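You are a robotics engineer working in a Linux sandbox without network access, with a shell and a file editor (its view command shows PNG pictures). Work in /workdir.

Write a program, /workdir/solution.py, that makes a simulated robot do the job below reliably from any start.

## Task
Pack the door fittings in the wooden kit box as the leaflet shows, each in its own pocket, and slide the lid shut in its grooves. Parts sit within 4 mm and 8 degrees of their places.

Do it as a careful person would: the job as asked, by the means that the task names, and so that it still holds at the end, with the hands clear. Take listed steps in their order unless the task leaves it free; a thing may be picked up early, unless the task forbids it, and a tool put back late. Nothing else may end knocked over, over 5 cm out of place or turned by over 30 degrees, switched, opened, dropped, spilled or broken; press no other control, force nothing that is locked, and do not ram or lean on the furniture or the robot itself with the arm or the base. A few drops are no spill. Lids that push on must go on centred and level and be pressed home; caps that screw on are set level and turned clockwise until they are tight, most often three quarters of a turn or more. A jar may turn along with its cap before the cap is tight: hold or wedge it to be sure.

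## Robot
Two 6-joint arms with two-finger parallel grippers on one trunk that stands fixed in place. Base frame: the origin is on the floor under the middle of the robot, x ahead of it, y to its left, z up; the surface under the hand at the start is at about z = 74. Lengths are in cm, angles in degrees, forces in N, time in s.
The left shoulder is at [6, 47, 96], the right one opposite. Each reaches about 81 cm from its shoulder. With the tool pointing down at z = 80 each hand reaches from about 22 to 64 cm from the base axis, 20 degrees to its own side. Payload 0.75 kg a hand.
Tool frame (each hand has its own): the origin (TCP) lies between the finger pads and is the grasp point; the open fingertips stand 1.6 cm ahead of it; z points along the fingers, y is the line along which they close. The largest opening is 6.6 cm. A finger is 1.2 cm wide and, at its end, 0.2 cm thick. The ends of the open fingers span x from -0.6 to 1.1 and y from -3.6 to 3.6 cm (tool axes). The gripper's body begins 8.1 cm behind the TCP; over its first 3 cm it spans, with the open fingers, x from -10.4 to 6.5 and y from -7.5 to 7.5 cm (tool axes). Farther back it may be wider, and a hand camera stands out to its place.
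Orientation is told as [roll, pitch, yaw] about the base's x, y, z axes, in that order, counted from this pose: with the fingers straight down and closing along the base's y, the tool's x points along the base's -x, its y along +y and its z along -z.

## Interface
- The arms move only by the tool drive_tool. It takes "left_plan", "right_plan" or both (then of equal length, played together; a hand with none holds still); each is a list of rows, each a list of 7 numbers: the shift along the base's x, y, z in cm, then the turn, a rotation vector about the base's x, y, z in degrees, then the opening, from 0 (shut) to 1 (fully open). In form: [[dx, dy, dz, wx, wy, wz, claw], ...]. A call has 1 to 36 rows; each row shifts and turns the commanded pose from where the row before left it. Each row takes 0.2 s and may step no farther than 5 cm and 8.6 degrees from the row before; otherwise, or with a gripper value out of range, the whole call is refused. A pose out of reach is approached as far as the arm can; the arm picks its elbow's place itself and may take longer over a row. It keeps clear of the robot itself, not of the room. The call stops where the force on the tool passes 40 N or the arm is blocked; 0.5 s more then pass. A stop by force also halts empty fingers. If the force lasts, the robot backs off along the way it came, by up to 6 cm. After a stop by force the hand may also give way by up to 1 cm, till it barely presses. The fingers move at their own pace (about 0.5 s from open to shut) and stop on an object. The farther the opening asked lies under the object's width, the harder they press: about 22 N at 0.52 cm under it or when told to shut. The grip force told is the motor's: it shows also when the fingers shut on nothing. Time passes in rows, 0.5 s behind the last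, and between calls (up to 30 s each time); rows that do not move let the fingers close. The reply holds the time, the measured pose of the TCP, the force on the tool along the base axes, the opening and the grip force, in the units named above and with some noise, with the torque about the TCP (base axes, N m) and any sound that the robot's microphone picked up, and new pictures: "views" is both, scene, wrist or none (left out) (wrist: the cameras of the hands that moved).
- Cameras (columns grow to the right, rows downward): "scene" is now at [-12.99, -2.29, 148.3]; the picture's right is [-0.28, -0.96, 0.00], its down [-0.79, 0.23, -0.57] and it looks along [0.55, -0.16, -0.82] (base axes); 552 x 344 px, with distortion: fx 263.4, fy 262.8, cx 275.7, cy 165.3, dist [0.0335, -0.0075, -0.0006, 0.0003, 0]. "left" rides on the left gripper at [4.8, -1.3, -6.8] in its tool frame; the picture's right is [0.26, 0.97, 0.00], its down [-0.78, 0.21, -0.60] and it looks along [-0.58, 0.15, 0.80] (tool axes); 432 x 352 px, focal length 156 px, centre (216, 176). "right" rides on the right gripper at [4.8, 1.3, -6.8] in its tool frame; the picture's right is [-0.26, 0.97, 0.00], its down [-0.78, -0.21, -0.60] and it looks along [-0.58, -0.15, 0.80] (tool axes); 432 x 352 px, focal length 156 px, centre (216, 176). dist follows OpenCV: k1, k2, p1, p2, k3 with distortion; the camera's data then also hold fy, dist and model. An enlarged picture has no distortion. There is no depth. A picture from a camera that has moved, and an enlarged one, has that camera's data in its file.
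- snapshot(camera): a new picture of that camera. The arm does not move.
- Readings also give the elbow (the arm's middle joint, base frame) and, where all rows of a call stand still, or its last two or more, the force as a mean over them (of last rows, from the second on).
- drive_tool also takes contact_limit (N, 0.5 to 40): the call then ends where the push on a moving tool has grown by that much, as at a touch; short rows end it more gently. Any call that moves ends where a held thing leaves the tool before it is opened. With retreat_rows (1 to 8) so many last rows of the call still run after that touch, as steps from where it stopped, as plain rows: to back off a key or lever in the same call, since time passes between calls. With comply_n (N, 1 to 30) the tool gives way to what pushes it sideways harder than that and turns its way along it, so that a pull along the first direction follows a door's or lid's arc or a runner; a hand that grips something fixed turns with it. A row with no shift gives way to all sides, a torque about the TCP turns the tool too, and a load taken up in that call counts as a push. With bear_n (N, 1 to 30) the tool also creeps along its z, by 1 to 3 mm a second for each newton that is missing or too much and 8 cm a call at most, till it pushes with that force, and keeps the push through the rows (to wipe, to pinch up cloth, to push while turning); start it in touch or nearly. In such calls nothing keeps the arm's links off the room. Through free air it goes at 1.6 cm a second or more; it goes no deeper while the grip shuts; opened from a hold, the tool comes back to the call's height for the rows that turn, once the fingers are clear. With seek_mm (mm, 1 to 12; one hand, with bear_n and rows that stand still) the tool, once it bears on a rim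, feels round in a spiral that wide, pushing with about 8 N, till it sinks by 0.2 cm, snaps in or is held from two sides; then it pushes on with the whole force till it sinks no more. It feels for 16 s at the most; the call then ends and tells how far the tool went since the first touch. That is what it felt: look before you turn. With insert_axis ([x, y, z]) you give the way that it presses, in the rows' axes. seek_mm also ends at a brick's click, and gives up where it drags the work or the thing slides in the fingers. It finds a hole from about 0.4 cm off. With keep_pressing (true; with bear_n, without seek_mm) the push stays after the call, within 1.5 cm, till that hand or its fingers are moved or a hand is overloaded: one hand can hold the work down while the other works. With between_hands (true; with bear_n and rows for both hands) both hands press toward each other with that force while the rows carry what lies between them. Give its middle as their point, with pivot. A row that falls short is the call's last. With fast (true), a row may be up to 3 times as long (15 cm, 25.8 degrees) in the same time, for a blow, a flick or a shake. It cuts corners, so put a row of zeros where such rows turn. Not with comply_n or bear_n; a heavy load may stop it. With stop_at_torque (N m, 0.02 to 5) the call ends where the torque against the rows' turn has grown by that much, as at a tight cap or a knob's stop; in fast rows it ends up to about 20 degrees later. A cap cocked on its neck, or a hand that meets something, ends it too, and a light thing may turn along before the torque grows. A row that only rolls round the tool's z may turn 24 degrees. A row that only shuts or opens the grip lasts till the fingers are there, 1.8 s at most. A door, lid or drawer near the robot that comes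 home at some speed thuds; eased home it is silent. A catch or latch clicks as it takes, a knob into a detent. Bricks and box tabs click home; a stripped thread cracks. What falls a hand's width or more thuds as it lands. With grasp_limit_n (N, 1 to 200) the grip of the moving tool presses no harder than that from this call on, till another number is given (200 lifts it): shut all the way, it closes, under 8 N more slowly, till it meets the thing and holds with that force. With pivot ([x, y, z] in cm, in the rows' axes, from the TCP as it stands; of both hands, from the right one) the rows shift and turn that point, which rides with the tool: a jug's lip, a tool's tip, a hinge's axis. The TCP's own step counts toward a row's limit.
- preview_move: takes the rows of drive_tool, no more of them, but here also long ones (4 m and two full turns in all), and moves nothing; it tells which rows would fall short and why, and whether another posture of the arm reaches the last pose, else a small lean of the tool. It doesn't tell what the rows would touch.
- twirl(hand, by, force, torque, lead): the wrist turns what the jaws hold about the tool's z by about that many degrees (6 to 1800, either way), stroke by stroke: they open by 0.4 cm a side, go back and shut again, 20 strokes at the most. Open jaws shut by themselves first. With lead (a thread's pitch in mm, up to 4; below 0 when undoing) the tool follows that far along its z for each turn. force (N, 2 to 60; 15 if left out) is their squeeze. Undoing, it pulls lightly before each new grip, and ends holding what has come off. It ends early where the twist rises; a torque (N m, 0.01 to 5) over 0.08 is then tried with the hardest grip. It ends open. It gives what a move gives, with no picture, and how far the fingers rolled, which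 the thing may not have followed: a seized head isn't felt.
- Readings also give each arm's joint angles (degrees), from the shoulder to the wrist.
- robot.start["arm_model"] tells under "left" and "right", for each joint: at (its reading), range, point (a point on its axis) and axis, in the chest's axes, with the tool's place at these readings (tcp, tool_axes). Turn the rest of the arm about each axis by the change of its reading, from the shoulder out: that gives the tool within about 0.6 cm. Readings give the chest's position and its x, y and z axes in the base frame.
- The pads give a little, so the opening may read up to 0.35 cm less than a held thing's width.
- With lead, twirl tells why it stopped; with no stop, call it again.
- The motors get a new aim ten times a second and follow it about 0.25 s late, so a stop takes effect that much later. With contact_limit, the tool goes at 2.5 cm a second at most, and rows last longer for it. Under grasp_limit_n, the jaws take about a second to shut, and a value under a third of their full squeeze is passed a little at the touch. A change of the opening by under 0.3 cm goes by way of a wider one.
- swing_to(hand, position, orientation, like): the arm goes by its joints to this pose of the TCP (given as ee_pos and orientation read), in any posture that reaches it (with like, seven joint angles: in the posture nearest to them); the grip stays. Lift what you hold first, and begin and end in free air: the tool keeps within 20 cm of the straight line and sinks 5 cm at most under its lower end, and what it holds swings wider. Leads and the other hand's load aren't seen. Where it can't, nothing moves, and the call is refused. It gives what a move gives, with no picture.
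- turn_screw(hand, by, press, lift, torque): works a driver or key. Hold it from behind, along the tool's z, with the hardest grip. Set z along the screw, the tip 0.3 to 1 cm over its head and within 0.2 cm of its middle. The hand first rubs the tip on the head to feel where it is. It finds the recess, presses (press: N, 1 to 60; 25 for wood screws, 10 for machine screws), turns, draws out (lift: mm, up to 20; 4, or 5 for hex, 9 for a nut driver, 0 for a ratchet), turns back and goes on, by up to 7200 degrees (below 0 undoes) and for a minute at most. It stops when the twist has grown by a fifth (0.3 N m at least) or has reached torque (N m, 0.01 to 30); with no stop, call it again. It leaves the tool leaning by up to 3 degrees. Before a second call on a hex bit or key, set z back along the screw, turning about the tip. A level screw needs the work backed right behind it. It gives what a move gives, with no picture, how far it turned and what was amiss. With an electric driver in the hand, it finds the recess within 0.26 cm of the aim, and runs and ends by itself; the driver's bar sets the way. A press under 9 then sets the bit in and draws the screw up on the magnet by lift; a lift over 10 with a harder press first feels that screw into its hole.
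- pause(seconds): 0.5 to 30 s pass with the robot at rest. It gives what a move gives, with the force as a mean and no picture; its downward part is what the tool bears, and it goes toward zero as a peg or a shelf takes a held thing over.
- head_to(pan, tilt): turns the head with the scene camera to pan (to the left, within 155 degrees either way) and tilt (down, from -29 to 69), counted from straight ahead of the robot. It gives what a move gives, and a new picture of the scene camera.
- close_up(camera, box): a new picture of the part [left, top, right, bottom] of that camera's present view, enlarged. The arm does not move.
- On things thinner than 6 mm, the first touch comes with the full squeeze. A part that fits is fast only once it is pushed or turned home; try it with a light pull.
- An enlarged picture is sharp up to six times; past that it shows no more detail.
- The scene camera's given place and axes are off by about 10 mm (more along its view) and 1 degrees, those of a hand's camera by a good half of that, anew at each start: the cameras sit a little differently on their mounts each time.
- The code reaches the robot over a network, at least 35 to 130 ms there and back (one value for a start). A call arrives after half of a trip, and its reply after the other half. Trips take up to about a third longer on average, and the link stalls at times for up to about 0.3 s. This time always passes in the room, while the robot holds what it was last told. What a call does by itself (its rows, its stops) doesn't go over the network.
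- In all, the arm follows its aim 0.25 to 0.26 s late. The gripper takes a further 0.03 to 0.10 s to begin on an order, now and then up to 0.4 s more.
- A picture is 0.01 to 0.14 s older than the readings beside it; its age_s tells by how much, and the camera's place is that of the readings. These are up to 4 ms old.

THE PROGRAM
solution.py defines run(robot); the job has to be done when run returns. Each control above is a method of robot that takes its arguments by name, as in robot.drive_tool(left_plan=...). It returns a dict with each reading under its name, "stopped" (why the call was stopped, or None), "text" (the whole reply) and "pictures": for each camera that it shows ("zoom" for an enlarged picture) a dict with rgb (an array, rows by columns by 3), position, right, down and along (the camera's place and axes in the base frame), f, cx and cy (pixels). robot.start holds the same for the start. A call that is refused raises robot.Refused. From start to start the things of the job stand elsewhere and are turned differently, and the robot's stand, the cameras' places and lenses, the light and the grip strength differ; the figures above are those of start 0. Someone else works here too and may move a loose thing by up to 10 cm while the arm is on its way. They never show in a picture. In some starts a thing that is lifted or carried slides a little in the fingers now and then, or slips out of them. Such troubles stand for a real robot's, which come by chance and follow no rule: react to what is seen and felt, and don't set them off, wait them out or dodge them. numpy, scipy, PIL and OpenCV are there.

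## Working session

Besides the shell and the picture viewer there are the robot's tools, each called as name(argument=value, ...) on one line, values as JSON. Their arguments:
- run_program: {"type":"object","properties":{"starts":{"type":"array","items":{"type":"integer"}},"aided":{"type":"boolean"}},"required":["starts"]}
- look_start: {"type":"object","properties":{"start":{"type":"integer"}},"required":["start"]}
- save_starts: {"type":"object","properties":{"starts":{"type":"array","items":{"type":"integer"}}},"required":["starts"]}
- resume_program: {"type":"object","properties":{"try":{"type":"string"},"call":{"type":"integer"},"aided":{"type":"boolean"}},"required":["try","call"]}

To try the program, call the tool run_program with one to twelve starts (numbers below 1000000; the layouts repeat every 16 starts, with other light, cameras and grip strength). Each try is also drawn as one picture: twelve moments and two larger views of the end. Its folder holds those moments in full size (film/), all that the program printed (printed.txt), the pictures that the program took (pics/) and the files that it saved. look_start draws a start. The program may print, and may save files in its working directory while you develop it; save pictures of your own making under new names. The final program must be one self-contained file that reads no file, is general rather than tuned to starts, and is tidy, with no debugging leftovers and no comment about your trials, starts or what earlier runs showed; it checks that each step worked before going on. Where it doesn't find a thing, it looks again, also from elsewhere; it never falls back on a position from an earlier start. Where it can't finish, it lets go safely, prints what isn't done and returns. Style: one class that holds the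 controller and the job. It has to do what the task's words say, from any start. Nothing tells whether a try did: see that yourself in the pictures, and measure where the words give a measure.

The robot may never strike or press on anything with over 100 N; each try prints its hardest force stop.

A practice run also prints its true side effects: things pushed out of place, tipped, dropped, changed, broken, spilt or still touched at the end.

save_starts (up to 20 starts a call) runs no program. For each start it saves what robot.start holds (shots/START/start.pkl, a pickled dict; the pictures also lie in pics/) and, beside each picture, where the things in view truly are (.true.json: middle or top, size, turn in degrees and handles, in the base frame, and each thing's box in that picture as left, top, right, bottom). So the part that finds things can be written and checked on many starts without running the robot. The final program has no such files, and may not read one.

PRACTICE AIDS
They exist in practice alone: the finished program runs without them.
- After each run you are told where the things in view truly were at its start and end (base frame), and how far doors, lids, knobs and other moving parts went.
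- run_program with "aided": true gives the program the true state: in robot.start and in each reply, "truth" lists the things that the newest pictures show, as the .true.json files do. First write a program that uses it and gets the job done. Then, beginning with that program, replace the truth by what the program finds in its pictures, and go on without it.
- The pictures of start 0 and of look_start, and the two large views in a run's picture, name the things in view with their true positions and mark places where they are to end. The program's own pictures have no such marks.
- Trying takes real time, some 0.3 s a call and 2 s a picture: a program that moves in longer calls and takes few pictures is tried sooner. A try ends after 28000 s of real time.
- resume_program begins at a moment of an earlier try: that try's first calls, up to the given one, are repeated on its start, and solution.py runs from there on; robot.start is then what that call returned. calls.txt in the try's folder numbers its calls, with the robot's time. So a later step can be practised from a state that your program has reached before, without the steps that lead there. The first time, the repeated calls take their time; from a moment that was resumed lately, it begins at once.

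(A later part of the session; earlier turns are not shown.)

run_program(starts=[48,49,51,52,53,57,58,59], aided=true)

```text
start 48: the program ran to its end; ended at 909 s after 407 calls; force stops 0; side effects: none; picture: runs/032_start48/film.png
truly, at the start (base frame, cm): wooden kit box middle [59.1, -4.6, 77.4], turned -87.0 degrees; sliding lid middle [36.0, -5.3, 75.2], turned -91.0 degrees; wall spacer middle [29.4, 29.0, 75.9], turned -141.0 degrees; wall spacer middle [34.7, 28.0, 75.9], turned -63.0 degrees; wall spacer middle [28.2, 12.9, 75.9], turned 19.0 degrees; wall spacer middle [40.1, 25.1, 75.9], turned -42.0 degrees; coach screw middle [54.6, 25.0, 75.2], turned 173.0 degrees; coach screw middle [43.0, 16.6, 74.6], turned 124.0 degrees; coach screw middle [57.6, 32.1, 74.6], turned -91.0 degrees; coach screw middle [60.5, 13.4, 74.6], turned 89.0 degrees; track stop middle [40.0, -32.8, 75.8], turned -47.0 degrees; track stop middle [32.8, -35.4, 75.8], turned -106.0 degrees; anti-jump disc middle [56.2, -25.3, 74.9], turned 16.0 degrees; anti-jump disc middle [58.2, -35.0, 74.9], turned -40.0 degrees; floor guide middle [70.1, -43.5, 75.7], turned -75.0 degrees; wax pot middle [66.6, -24.4, 76.3], turned 95.0 degrees
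truly, at the end (base frame, cm): wooden kit box middle [48.7, -8.5, 77.4], turned -90.0 degrees; sliding lid middle [48.3, -8.4, 80.8], turned -90.0 degrees; wall spacer middle [54.1, -6.5, 76.5], turned 149.0 degrees; wall spacer middle [54.1, -1.8, 76.5], turned -104.0 degrees; wall spacer middle [54.1, 2.8, 76.5], turned 177.0 degrees; coach screw middle [45.0, -5.2, 76.0], turned -89.0 degrees; coach screw middle [44.9, 0.4, 76.0], turned -89.0 degrees; coach screw middle [44.9, 3.3, 76.0], turned -90.0 degrees; coach screw middle [44.9, -2.4, 76.0], turned -90.0 degrees; track stop middle [48.9, -11.3, 76.4], turned -89.0 degrees; track stop middle [49.0, -18.3, 76.4], turned 91.0 degrees; anti-jump disc middle [43.4, -14.9, 76.1], turned 14.0 degrees; anti-jump disc middle [43.5, -9.7, 76.1], turned -35.0 degrees; floor guide middle [43.5, -19.9, 76.3], turned -90.0 degrees; wax pot middle [54.1, -18.5, 76.9], turned 2.0 degrees

start 49: the program ran to its end; ended at 1040 s after 471 calls; force stops 0; side effects: none; picture: runs/032_start49/film.png
truly, at the start (base frame, cm): wooden kit box middle [61.1, -4.4, 77.4], turned 88.0 degrees; sliding lid middle [36.2, -4.5, 75.2], turned -89.0 degrees; wall spacer middle [33.6, 21.5, 75.9], turned 154.0 degrees; wall spacer middle [43.5, 19.3, 75.9], turned -159.0 degrees; wall spacer middle [30.0, 15.2, 75.9], turned -120.0 degrees; wall spacer middle [43.0, 13.7, 75.9], turned -45.0 degrees; coach screw middle [33.9, 26.9, 74.6], turned -97.0 degrees; coach screw middle [62.2, 20.8, 74.6], turned -103.0 degrees; coach screw middle [49.0, 32.7, 74.6], turned -79.0 degrees; coach screw middle [61.3, 13.4, 74.6], turned -86.0 degrees; track stop middle [52.4, -30.0, 75.8], turned -150.0 degrees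; track stop middle [61.0, -37.4, 75.8], turned 142.0 degrees; anti-jump disc middle [46.0, -33.1, 74.9], turned 157.0 degrees; anti-jump disc middle [65.0, -29.3, 74.9], turned -58.0 degrees; floor guide middle [50.9, -23.9, 75.7], turned 114.0 degrees; wax pot middle [37.0, -32.5, 76.3], turned -146.0 degrees
truly, at the end (base frame, cm): wooden kit box middle [35.0, -7.5, 77.4], turned 88.0 degrees; sliding lid middle [35.5, -7.5, 80.8], turned -92.0 degrees; wall spacer middle [29.3, -13.8, 76.5], turned -155.0 degrees; wall spacer middle [29.5, -9.2, 76.5], turned 122.0 degrees; wall spacer middle [29.2, -18.5, 76.5], turned 12.0 degrees; wall spacer middle [29.6, -4.6, 76.5], turned 47.0 degrees; coach screw middle [38.4, -19.3, 76.0], turned 88.0 degrees; coach screw middle [38.7, -11.0, 76.0], turned 88.0 degrees; track stop middle [35.1, 2.4, 76.4], turned -92.0 degrees; track stop middle [34.9, -4.8, 76.4], turned 88.0 degrees; anti-jump disc middle [40.4, -6.5, 76.1], turned -172.0 degrees; anti-jump disc middle [40.5, -1.3, 76.1], turned -28.0 degrees; floor guide middle [40.6, 3.7, 76.3], turned -92.0 degrees; wax pot middle [30.1, 2.6, 76.9], turned -83.0 degrees

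start 51: the program ran to its end; ended at 893 s after 407 calls; force stops 0; side effects: none; picture: runs/032_start51/film.png
truly, at the start (base frame, cm): wooden kit box middle [55.8, 0.7, 77.4], turned -93.0 degrees; sliding lid middle [34.6, -1.1, 75.2], turned -88.0 degrees; wall spacer middle [40.5, 21.2, 75.9], turned -8.0 degrees; wall spacer middle [63.7, 24.4, 75.9], turned -110.0 degrees; wall spacer middle [31.4, 27.9, 75.9], turned 32.0 degrees; wall spacer middle [29.1, 19.8, 75.9], turned -144.0 degrees; coach screw middle [48.3, 32.5, 76.0], turned -89.0 degrees; coach screw middle [48.4, 29.1, 76.0], turned -89.0 degrees; coach screw middle [44.1, 37.3, 74.6], turned -90.0 degrees; coach screw middle [39.0, 30.1, 74.6], turned -85.0 degrees; track stop middle [33.9, -25.4, 75.8], turned 30.0 degrees; track stop middle [39.9, -24.6, 75.8], turned -73.0 degrees; anti-jump disc middle [55.2, -24.8, 74.9], turned 11.0 degrees; anti-jump disc middle [43.8, -36.8, 74.9], turned 167.0 degrees; floor guide middle [29.7, -39.5, 75.7], turned 84.0 degrees; wax pot middle [47.0, -24.5, 76.3], turned 132.0 degrees
truly, at the end (base frame, cm): wooden kit box middle [48.8, -8.0, 77.4], turned -88.0 degrees; sliding lid middle [48.4, -7.9, 80.8], turned -88.0 degrees; wall spacer middle [53.9, 3.4, 76.5], turned -138.0 degrees; wall spacer middle [54.3, -10.3, 76.5], turned -60.0 degrees; wall spacer middle [54.3, -5.7, 76.5], turned 22.0 degrees; wall spacer middle [54.1, -1.1, 76.5], turned 173.0 degrees; coach screw middle [45.0, -1.8, 76.0], turned -89.0 degrees; coach screw middle [45.0, -4.6, 76.0], turned -89.0 degrees; coach screw middle [44.8, 3.8, 76.0], turned -88.0 degrees; track stop middle [49.3, -17.8, 76.4], turned 91.0 degrees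; track stop middle [49.0, -10.7, 76.4], turned -89.0 degrees; anti-jump disc middle [43.6, -9.3, 76.1], turned 31.0 degrees; anti-jump disc middle [43.7, -14.4, 76.1], turned -167.0 degrees; floor guide middle [43.9, -19.4, 76.3], turned -89.0 degrees; wax pot middle [54.3, -17.9, 76.9], turned 62.0 degrees; nylon wheel middle [29.0, -90.5, 74.9], turned -90.0 degrees

start 52: the program ran to its end; ended at 930 s after 432 calls; force stops 0; side effects: none; picture: runs/032_start52/film.png
truly, at the start (base frame, cm): wooden kit box middle [58.9, -8.4, 77.4], turned -89.0 degrees; sliding lid middle [37.5, -2.8, 75.2], turned -85.0 degrees; wall spacer middle [38.0, 28.8, 75.9], turned 13.0 degrees; wall spacer middle [37.5, 17.8, 75.9], turned 102.0 degrees; wall spacer middle [39.4, 24.0, 75.9], turned -131.0 degrees; wall spacer middle [42.2, 16.4, 75.9], turned 99.0 degrees; coach screw middle [46.4, 24.8, 74.6], turned -177.0 degrees; coach screw middle [53.2, 24.2, 76.0], turned -90.0 degrees; coach screw middle [63.0, 25.5, 74.6], turned 41.0 degrees; coach screw middle [61.4, 14.7, 74.6], turned -72.0 degrees; track stop middle [54.7, -36.0, 75.8], turned -92.0 degrees; track stop middle [38.7, -26.6, 75.8], turned -10.0 degrees; anti-jump disc middle [35.9, -37.9, 74.9], turned -142.0 degrees; anti-jump disc middle [46.0, -34.9, 74.9], turned 55.0 degrees; floor guide middle [49.7, -41.5, 75.7], turned -164.0 degrees; wax pot middle [56.5, -27.6, 76.3], turned -65.0 degrees
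truly, at the end (base frame, cm): wooden kit box middle [49.2, -8.1, 77.4], turned -88.0 degrees; sliding lid middle [48.8, -8.1, 80.8], turned -88.0 degrees; wall spacer middle [54.6, -5.9, 76.5], turned -23.0 degrees; wall spacer middle [54.5, -1.3, 76.5], turned 74.0 degrees; wall spacer middle [54.3, 3.3, 76.5], turned 93.0 degrees; wall spacer middle [54.8, -10.6, 76.5], turned 180.0 degrees; coach screw middle [45.2, 0.7, 76.0], turned -88.0 degrees; coach screw middle [45.3, -2.0, 76.0], turned -88.0 degrees; coach screw middle [45.4, -4.9, 76.0], turned -88.0 degrees; track stop middle [49.4, -10.9, 76.4], turned -89.0 degrees; track stop middle [49.7, -18.0, 76.4], turned 92.0 degrees; anti-jump disc middle [43.9, -9.6, 76.1], turned -133.0 degrees; anti-jump disc middle [44.1, -14.6, 76.1], turned 90.0 degrees; floor guide middle [44.3, -19.5, 76.3], turned 91.0 degrees; wax pot middle [54.8, -18.0, 76.9], turned 0.0 degrees

start 53: the program ran to its end; ended at 1064 s after 516 calls; force stops 0; side effects: none; picture: runs/032_start53/film.png
truly, at the start (base frame, cm): wooden kit box middle [60.8, -4.8, 77.4], turned -89.0 degrees; sliding lid middle [36.1, -5.8, 75.2], turned -90.0 degrees; wall spacer middle [34.7, 22.0, 75.9], turned -60.0 degrees; wall spacer middle [35.0, 14.2, 75.9], turned -79.0 degrees; wall spacer middle [29.8, 13.8, 75.9], turned -129.0 degrees; wall spacer middle [39.5, 28.0, 75.9], turned 141.0 degrees; coach screw middle [62.1, 27.7, 74.6], turned -160.0 degrees; coach screw middle [32.1, 29.9, 74.6], turned 103.0 degrees; coach screw middle [57.6, 16.7, 74.6], turned 141.0 degrees; coach screw middle [39.4, 19.3, 74.6], turned 0.0 degrees; track stop middle [40.3, -27.3, 75.8], turned 11.0 degrees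; track stop middle [70.5, -31.9, 75.8], turned 34.0 degrees; anti-jump disc middle [54.7, -24.8, 74.9], turned -60.0 degrees; anti-jump disc middle [69.3, -47.5, 74.9], turned 97.0 degrees; floor guide middle [31.4, -35.2, 75.7], turned 4.0 degrees; wax pot middle [59.3, -37.8, 76.3], turned -177.0 degrees
truly, at the end (base frame, cm): wooden kit box middle [48.8, -8.8, 77.4], turned -91.0 degrees; sliding lid middle [48.4, -8.7, 80.8], turned -91.0 degrees; wall spacer middle [54.3, -2.3, 76.5], turned -75.0 degrees; wall spacer middle [54.4, -6.8, 76.5], turned -152.0 degrees; wall spacer middle [54.3, -11.4, 76.5], turned 57.0 degrees; track stop middle [48.9, -11.5, 76.4], turned -91.0 degrees; track stop middle [48.8, -18.7, 76.4], turned 89.0 degrees; floor guide middle [43.4, -20.1, 76.3], turned -91.0 degrees; wax pot middle [53.9, -18.9, 76.9], turned 101.0 degrees

start 57: the program ran to its end; ended at 521 s after 115 calls; force stops 1, the hardest at 59 N; side effects: none; picture: runs/032_start57/film.png
truly, at the start (base frame, cm): wooden kit box middle [58.2, 7.2, 77.4], turned -92.0 degrees; sliding lid middle [36.7, 5.4, 75.2], turned -90.0 degrees; wall spacer middle [30.9, 37.7, 75.9], turned 80.0 degrees; wall spacer middle [32.4, 31.0, 75.9], turned -169.0 degrees; wall spacer middle [64.1, 25.8, 75.9], turned -176.0 degrees; wall spacer middle [44.1, 37.8, 75.9], turned -133.0 degrees; coach screw middle [53.0, 40.0, 76.0], turned -92.0 degrees; coach screw middle [60.0, 38.9, 74.6], turned -171.0 degrees; coach screw middle [42.2, 25.7, 74.6], turned -44.0 degrees; coach screw middle [63.1, 31.2, 74.6], turned 79.0 degrees; track stop middle [72.9, -17.4, 75.8], turned -11.0 degrees; track stop middle [45.0, -19.6, 75.8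], turned -51.0 degrees; anti-jump disc middle [55.3, -12.2, 74.9], turned -39.0 degrees; anti-jump disc middle [61.0, -31.5, 74.9], turned 88.0 degrees; floor guide middle [56.8, -22.0, 75.7], turned 39.0 degrees; wax pot middle [44.5, -32.0, 76.3], turned -101.0 degrees
truly, at the end (base frame, cm): wooden kit box middle [58.5, 7.4, 77.4], turned -92.0 degrees; sliding lid middle [41.4, -13.3, 78.7], turned -81.0 degrees; wall spacer middle [30.9, 37.7, 75.9], turned 80.0 degrees; wall spacer middle [32.4, 31.0, 75.9], turned -169.0 degrees; wall spacer middle [64.1, 25.8, 75.9], turned -176.0 degrees; wall spacer middle [44.1, 37.8, 75.9], turned -133.0 degrees; coach screw middle [53.0, 40.0, 76.0], turned -92.0 degrees; coach screw middle [60.0, 38.9, 74.6], turned -171.0 degrees; coach screw middle [42.2, 25.7, 74.6], turned -44.0 degrees; coach screw middle [63.1, 31.2, 74.6], turned 79.0 degrees; track stop middle [72.9, -17.4, 75.8], turned -11.0 degrees; anti-jump disc middle [55.3, -12.2, 74.9], turned -39.0 degrees; anti-jump disc middle [61.0, -31.5, 74.9], turned 88.0 degrees; floor guide middle [56.8, -22.0, 75.7], turned 39.0 degrees; wax pot middle [44.5, -32.0, 76.3], turned -101.0 degrees
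Not done: the lid is not shut. Still to be packed: 4 x coach screw, 1 x floor guide, 2 x anti-jump disc, 2 x track stop, 1 x wax pot, 4 x wall spacer.
Last trouble: the lid is not where it was.

start 58: the program ran to its end; ended at 1517 s after 578 calls; force stops 1, the hardest at 40 N; side effects: twin hanger leaflet was pushed out of place; picture: runs/032_start58/film.png
truly, at the start (base frame, cm): wooden kit box middle [59.6, 6.9, 77.4], turned -96.0 degrees; sliding lid middle [36.5, 7.3, 75.2], turned -90.0 degrees; wall spacer middle [31.1, 40.8, 75.9], turned -1.0 degrees; wall spacer middle [44.7, 35.6, 75.9], turned 11.0 degrees; wall spacer middle [44.0, 29.2, 75.9], turned -8.0 degrees; wall spacer middle [37.0, 25.5, 75.9], turned 27.0 degrees; coach screw middle [31.3, 27.2, 74.6], turned -3.0 degrees; coach screw middle [55.3, 41.7, 74.6], turned 86.0 degrees; coach screw middle [35.0, 34.3, 74.6], turned -76.0 degrees; coach screw middle [61.5, 31.3, 74.6], turned -49.0 degrees; track stop middle [53.0, -13.5, 75.8], turned -121.0 degrees; track stop middle [68.7, -18.1, 75.8], turned -11.0 degrees; anti-jump disc middle [44.4, -29.8, 74.9], turned -13.0 degrees; anti-jump disc middle [42.5, -17.9, 74.9], turned -13.0 degrees; floor guide middle [51.8, -23.4, 75.7], turned 158.0 degrees; wax pot middle [36.5, -12.0, 76.3], turned 153.0 degrees
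truly, at the end (base frame, cm): wooden kit box middle [36.0, 5.0, 77.4], turned -91.0 degrees; sliding lid middle [30.9, -33.1, 75.2], turned -78.0 degrees; wall spacer middle [41.5, 2.4, 76.5], turned -13.0 degrees; wall spacer middle [41.5, 11.5, 76.5], turned -15.0 degrees; wall spacer middle [41.6, 7.0, 76.5], turned -16.0 degrees; wall spacer middle [41.7, 16.1, 76.5], turned -113.0 degrees; coach screw middle [32.4, 11.3, 76.0], turned -91.0 degrees; coach screw middle [32.4, 8.5, 76.0], turned -91.0 degrees; coach screw middle [32.5, 16.8, 76.0], turned -91.0 degrees; coach screw middle [32.4, 14.2, 76.0], turned -91.0 degrees; track stop middle [36.1, 2.3, 76.4], turned -91.0 degrees; track stop middle [77.1, -23.4, 75.8], turned -10.0 degrees; anti-jump disc middle [30.7, -1.2, 76.1], turned 1.0 degrees; anti-jump disc middle [30.7, 3.9, 76.1], turned -8.0 degrees; floor guide middle [30.7, -6.1, 76.3], turned 89.0 degrees; wax pot middle [41.1, -5.0, 76.9], turned 47.0 degrees
Not done: the lid is not shut. Still to be packed: 1 x track stop.
Last trouble: there is no way to touch the track stop.

start 59: the program ran to its end; ended at 844 s after 399 calls; force stops 0; side effects: none; picture: runs/032_start59/film.png
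truly, at the start (base frame, cm): wooden kit box middle [61.3, 8.1, 77.4], turned -93.0 degrees; sliding lid middle [38.0, 5.5, 75.2], turned -98.0 degrees; wall spacer middle [29.3, 28.8, 75.9], turned 140.0 degrees; wall spacer middle [45.3, 25.0, 75.9], turned 97.0 degrees; wall spacer middle [35.8, 27.1, 75.9], turned 115.0 degrees; wall spacer middle [41.4, 37.3, 75.9], turned 145.0 degrees; coach screw middle [53.6, 41.5, 74.6], turned 106.0 degrees; coach screw middle [43.2, 29.9, 74.6], turned 75.0 degrees; coach screw middle [62.7, 30.7, 74.6], turned 6.0 degrees; coach screw middle [32.5, 39.1, 74.6], turned 60.0 degrees; track stop middle [57.0, -12.6, 75.8], turned -8.0 degrees; track stop middle [51.6, -23.5, 75.8], turned 44.0 degrees; anti-jump disc middle [46.5, -15.3, 74.9], turned 62.0 degrees; anti-jump disc middle [40.4, -29.8, 74.9], turned -32.0 degrees; floor guide middle [38.2, -18.3, 75.7], turned 40.0 degrees; wax pot middle [31.6, -33.3, 76.3], turned -164.0 degrees
truly, at the end (base frame, cm): wooden kit box middle [48.1, -2.9, 77.4], turned -88.0 degrees; sliding lid middle [47.7, -2.8, 80.8], turned -88.0 degrees; wall spacer middle [53.7, -5.3, 76.5], turned 64.0 degrees; wall spacer middle [53.3, 4.0, 76.5], turned 68.0 degrees; wall spacer middle [53.1, 8.6, 76.5], turned -26.0 degrees; wall spacer middle [53.5, -0.6, 76.5], turned 137.0 degrees; coach screw middle [44.2, 0.4, 76.0], turned -88.0 degrees; coach screw middle [44.0, 5.9, 76.0], turned -88.0 degrees; coach screw middle [44.1, 3.2, 76.0], turned -88.0 degrees; coach screw middle [43.9, 8.7, 76.0], turned -88.0 degrees; track stop middle [48.6, -12.8, 76.4], turned 92.0 degrees; track stop middle [48.4, -5.5, 76.4], turned -87.0 degrees; anti-jump disc middle [43.0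, -9.4, 76.1], turned 101.0 degrees; anti-jump disc middle [42.8, -4.3, 76.1], turned 4.0 degrees; wax pot middle [53.7, -12.7, 76.9], turned -92.0 degrees
```

```bash
cd /workdir; grep -vE "search (box|lid)|CK|recover|stock" runs/032_start57/out.txt | awk -F'[][ ]' '$2>=30' | cut -c1-200 | head -50
```

```text
[33 117]   lid_spot [ 32. -33.] -84 inland 7.8 room 2.2
[35 159]     fit 035_254_lid 0.98 194 [-0.09 -0.05 -0.08 -0.16  0.21  0.11]
[39 166]   settle miss(tool) [ 0.13 -0.03 -0.13] [0.15 0.06 0.25]
[40 167]   grip lid at [37.12  5.22 74.  ] right cost 1.4 tilt 9 final True op 3.3->1.54 held-plan [0.18 0.   0.01 0.   0.45 0.  ]
[41 171]   STOP stopped in row 19 (right hand): the held thing left the tool; the commanded pose is now the measured one
[41 171] TROUBLE stopped in row 19 (right hand): the held thing left the tool; the commanded pose is now the measured one in ['g', 'set_down', 'travel', 'follow']
[49 180]   lid_spot [ 32. -33.] -84 inland 7.8 room 2.2
[51 199]     fit 051_275_lid 0.40 95 [ 0.19 -0.04  0.1  -0.07  0.09  0.4 ]
[51 199]     fit 051_276_lid 0.45 95 [ 0.15  0.37  0.12 -0.74 -0.08  0.91]
[52 202]   STOP stopped in row 10 (right hand): the force on the tool passed its limit at 59 N (the readings are from after the stop); the commanded pose is now the measured one
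[52 202] TROUBLE stopped in row 10 (right hand): the force on the tool passed its limit at 59 N (the readings are from after the stop); the commanded pose is now the measured one in ['take', 'g', 'gri
[60 213]   lid_spot [ 32. -33.] -84 inland 7.8 room 2.2
[62 254]     fit 062_512_lid 0.28 62 [-0.51 -0.23 -0.42  0.48 -0.23  0.78]
[62 254]     fit 062_513_lid 0.30 68 [-0.48 -0.16 -0.01  1.83 -2.35  0.59]
[62 254] TROUBLE the lid is not where it was in ['make_room', 'take', 'examine', 'sight']
[70 265]   lid_spot [ 32. -33.] -84 inland 7.8 room 2.2
[72 306]     fit 072_744_lid 0.28 61 [-0.41 -0.24 -0.67  0.3  -0.43  0.34]
[72 306]     fit 072_745_lid 0.28 62 [-0.38 -0.19 -0.32  0.97 -2.37  0.24]
[72 306] TROUBLE the lid is not where it was in ['make_room', 'take', 'examine', 'sight']
[80 317]   lid_spot [ 32. -33.] -84 inland 7.8 room 2.2
[82 357]     fit 082_973_lid 0.28 63 [-0.45 -0.18 -0.71  0.25 -0.39  0.34]
[82 357]     fit 082_974_lid 0.28 62 [-0.42 -0.15 -0.37  0.86 -2.28  0.25]
[82 357] TROUBLE the lid is not where it was in ['make_room', 'take', 'examine', 'sight']
[90 368]   lid_spot [ 32. -33.] -84 inland 7.8 room 2.2
[92 408]     fit 092_1219_lid 0.28 62 [-0.47 -0.19 -0.65  0.34 -0.41  0.4 ]
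[92 408]     fit 092_1220_lid 0.29 64 [-0.43 -0.14 -0.23  1.09 -2.73  0.3 ]
[92 408] TROUBLE the lid is not where it was in ['make_room', 'take', 'examine', 'sight']
[100 419]   lid_spot [ 32. -33.] -84 inland 7.8 room 2.2
[102 459]     fit 102_1452_lid 0.28 62 [-0.41 -0.05 -0.77  0.2  -0.49  0.18]
[102 459]     fit 102_1453_lid 0.28 62 [-0.38 -0.02 -0.43  0.63 -2.47  0.13]
[102 459] TROUBLE the lid is not where it was in ['make_room', 'take', 'examine', 'sight']
[110 471]   lid_spot [ 32. -33.] -84 inland 7.8 room 2.2
[112 510]     fit 112_1674_lid 0.31 62 [-0.4  -0.2  -0.76  0.22 -0.49  0.22]
[112 510]     fit 112_1675_lid 0.31 63 [-0.37 -0.17 -0.41  0.71 -2.5   0.18]
[112 510] TROUBLE the lid is not where it was in ['make_room', 'take', 'examine', 'sight']
[115 521] GAVE UP
[115 521] END real 858 cpu 290 MB 366
```

```bash
cd /workdir; grep -vE "search (box|lid)|CK|recover|stock| fit " runs/032_start58/out.txt | awk -F'[][ ]' '$2>=195' | cut -c1-180 | grep -E "stop|STOP|TROUBLE|drag|free_up" | head -36
```

```text
[204 494]   grip track stop at [ 52.9  -13.27  75.8 ] right cost 1.0 tilt 9 final True op 4.1->2.37 held-plan [-0.17  0.   -0.    0.   -0.12  0.  ]
[210 505]   sink stop False 2 hover [-0.23 -0.24] end [ 0.2   0.03  1.25  0.29 -0.21  0.01] rim 1.35 lift 0.0 [0.0] Fz 5.9 tilt 0
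[216 512]   sink stop True 4 hover [ 0.09 -0.26] end [-0.04  0.05 -0.13  0.    0.01  0.03] rim 1.35 lift 0.0 [1.31, 0.87, 0.34] Fz 3.5 tilt 1
[222 518]   inspect track stop seated True TRUE [-0.   -0.05 -0.05] yaw 0 tilt 0
[224 524] TROUBLE the track stop is not where it was in ['pack', 'take', 'examine', 'sight']
[227 533]   search track stop lacking 0
[233 544] TROUBLE there is no way to grip the track stop in ['persist', 'pack', 'pack', 'take']
[238 562] TROUBLE there is no way to touch the track stop in ['g', 'drag', 'g', 'plan_drag']
[241 568]   search track stop lacking 0
[247 579] TROUBLE there is no way to grip the track stop in ['persist', 'pack', 'pack', 'take']
[252 596] TROUBLE there is no way to touch the track stop in ['g', 'drag', 'g', 'plan_drag']
[255 603]   search track stop lacking 0
[261 614] TROUBLE there is no way to grip the track stop in ['persist', 'pack', 'pack', 'take']
[266 631] TROUBLE there is no way to touch the track stop in ['g', 'drag', 'g', 'plan_drag']
[269 637]   search track stop lacking 1
[284 736]   search track stop lacking 1
[284 736] TROUBLE a track stop is not to be found in ['persist', 'pack', 'pack', 'next_part']
[395 950]   STOP stopped in row 12 (left hand): the held thing left the tool; the commanded pose is now the measured one
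[395 950] TROUBLE stopped in row 12 (left hand): the held thing left the tool; the commanded pose is now the measured one in ['insert', 'insert', 'travel', 'follow']
[428 1008]   check_packing empty 1 TRUE-OFF ['track stop [-7.2  -0.06 -0.05] tilt 0']
[428 1008] TROUBLE there is no way to grip the track stop in ['persist', 'pack', 'pack', 'take']
[433 1023] TROUBLE there is no way to touch the track stop in ['g', 'drag', 'g', 'plan_drag']
[436 1029]   search track stop lacking 0
[442 1040] TROUBLE there is no way to grip the track stop in ['persist', 'pack', 'pack', 'take']
[447 1057] TROUBLE there is no way to touch the track stop in ['g', 'drag', 'g', 'plan_drag']
[450 1063]   search track stop lacking 0
[456 1074] TROUBLE there is no way to grip the track stop in ['persist', 'pack', 'pack', 'take']
[461 1091] TROUBLE there is no way to touch the track stop in ['g', 'drag', 'g', 'plan_drag']
[464 1097]   search track stop lacking 1
[479 1196]   search track stop lacking 1
[479 1196] TROUBLE a track stop is not to be found in ['persist', 'pack', 'pack', 'next_part']
[487 1205] TROUBLE there is no way to grip the track stop in ['persist', 'pack', 'pack', 'take']
[492 1234] TROUBLE there is no way to touch the track stop in ['g', 'drag', 'g', 'plan_drag']
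[495 1240]   search track stop lacking 0
[502 1251]   check_packing empty 1 TRUE-OFF ['track stop [-7.2  -0.06 -0.05] tilt 0']
[502 1251] TROUBLE there is no way to grip the track stop in ['persist', 'pack', 'pack', 'take']
```

```bash
cd /workdir && ls src tools exp && wc -l src/*.py
```

```text
exp:
dev.py
e1.py
e2.py
e3.py
e4.py
e5.py
e6.py
e7.py
e8.py
rec.py
src_ctx10
src_ctx6
src_ctx7
src_ctx8

src:
a_geometry.py
b_shapes.py
c_things.py
d_vision.py
e_arm.py
f_planning.py
g_finding.py
h_control.py
i_survey.py
j_handling.py
k_job.py
l_closing.py
z_run.py

tools:
ba.py
ba2.py
ba3.py
boxba.pkl
boxba.py
boxba2.pkl
boxba2.py
boxfit.py
build.py
calls.py
ck.py
cl.py
dev.py
ed.py
findtest.py
fing.py
fing2.py
fitv.py
ft.py
ft2.py
ft3.py
ft4.py
hov.py
ins.py
insp.py
kinfit.py
lidtest.py
log.sh
lt2.py
mont.py
parts.py
plantest.py
pnp0.py
servo.py
servo2.py
servo3.py
st.py
sum.py
topview.py
tr.py
tv.py
   132 src/a_geometry.py
   122 src/b_shapes.py
   227 src/c_things.py
   231 src/d_vision.py
   183 src/e_arm.py
   114 src/f_planning.py
   257 src/g_finding.py
   171 src/h_control.py
   136 src/i_survey.py
   409 src/j_handling.py
   283 src/k_job.py
   108 src/l_closing.py
     8 src/z_run.py
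  2381 total
```

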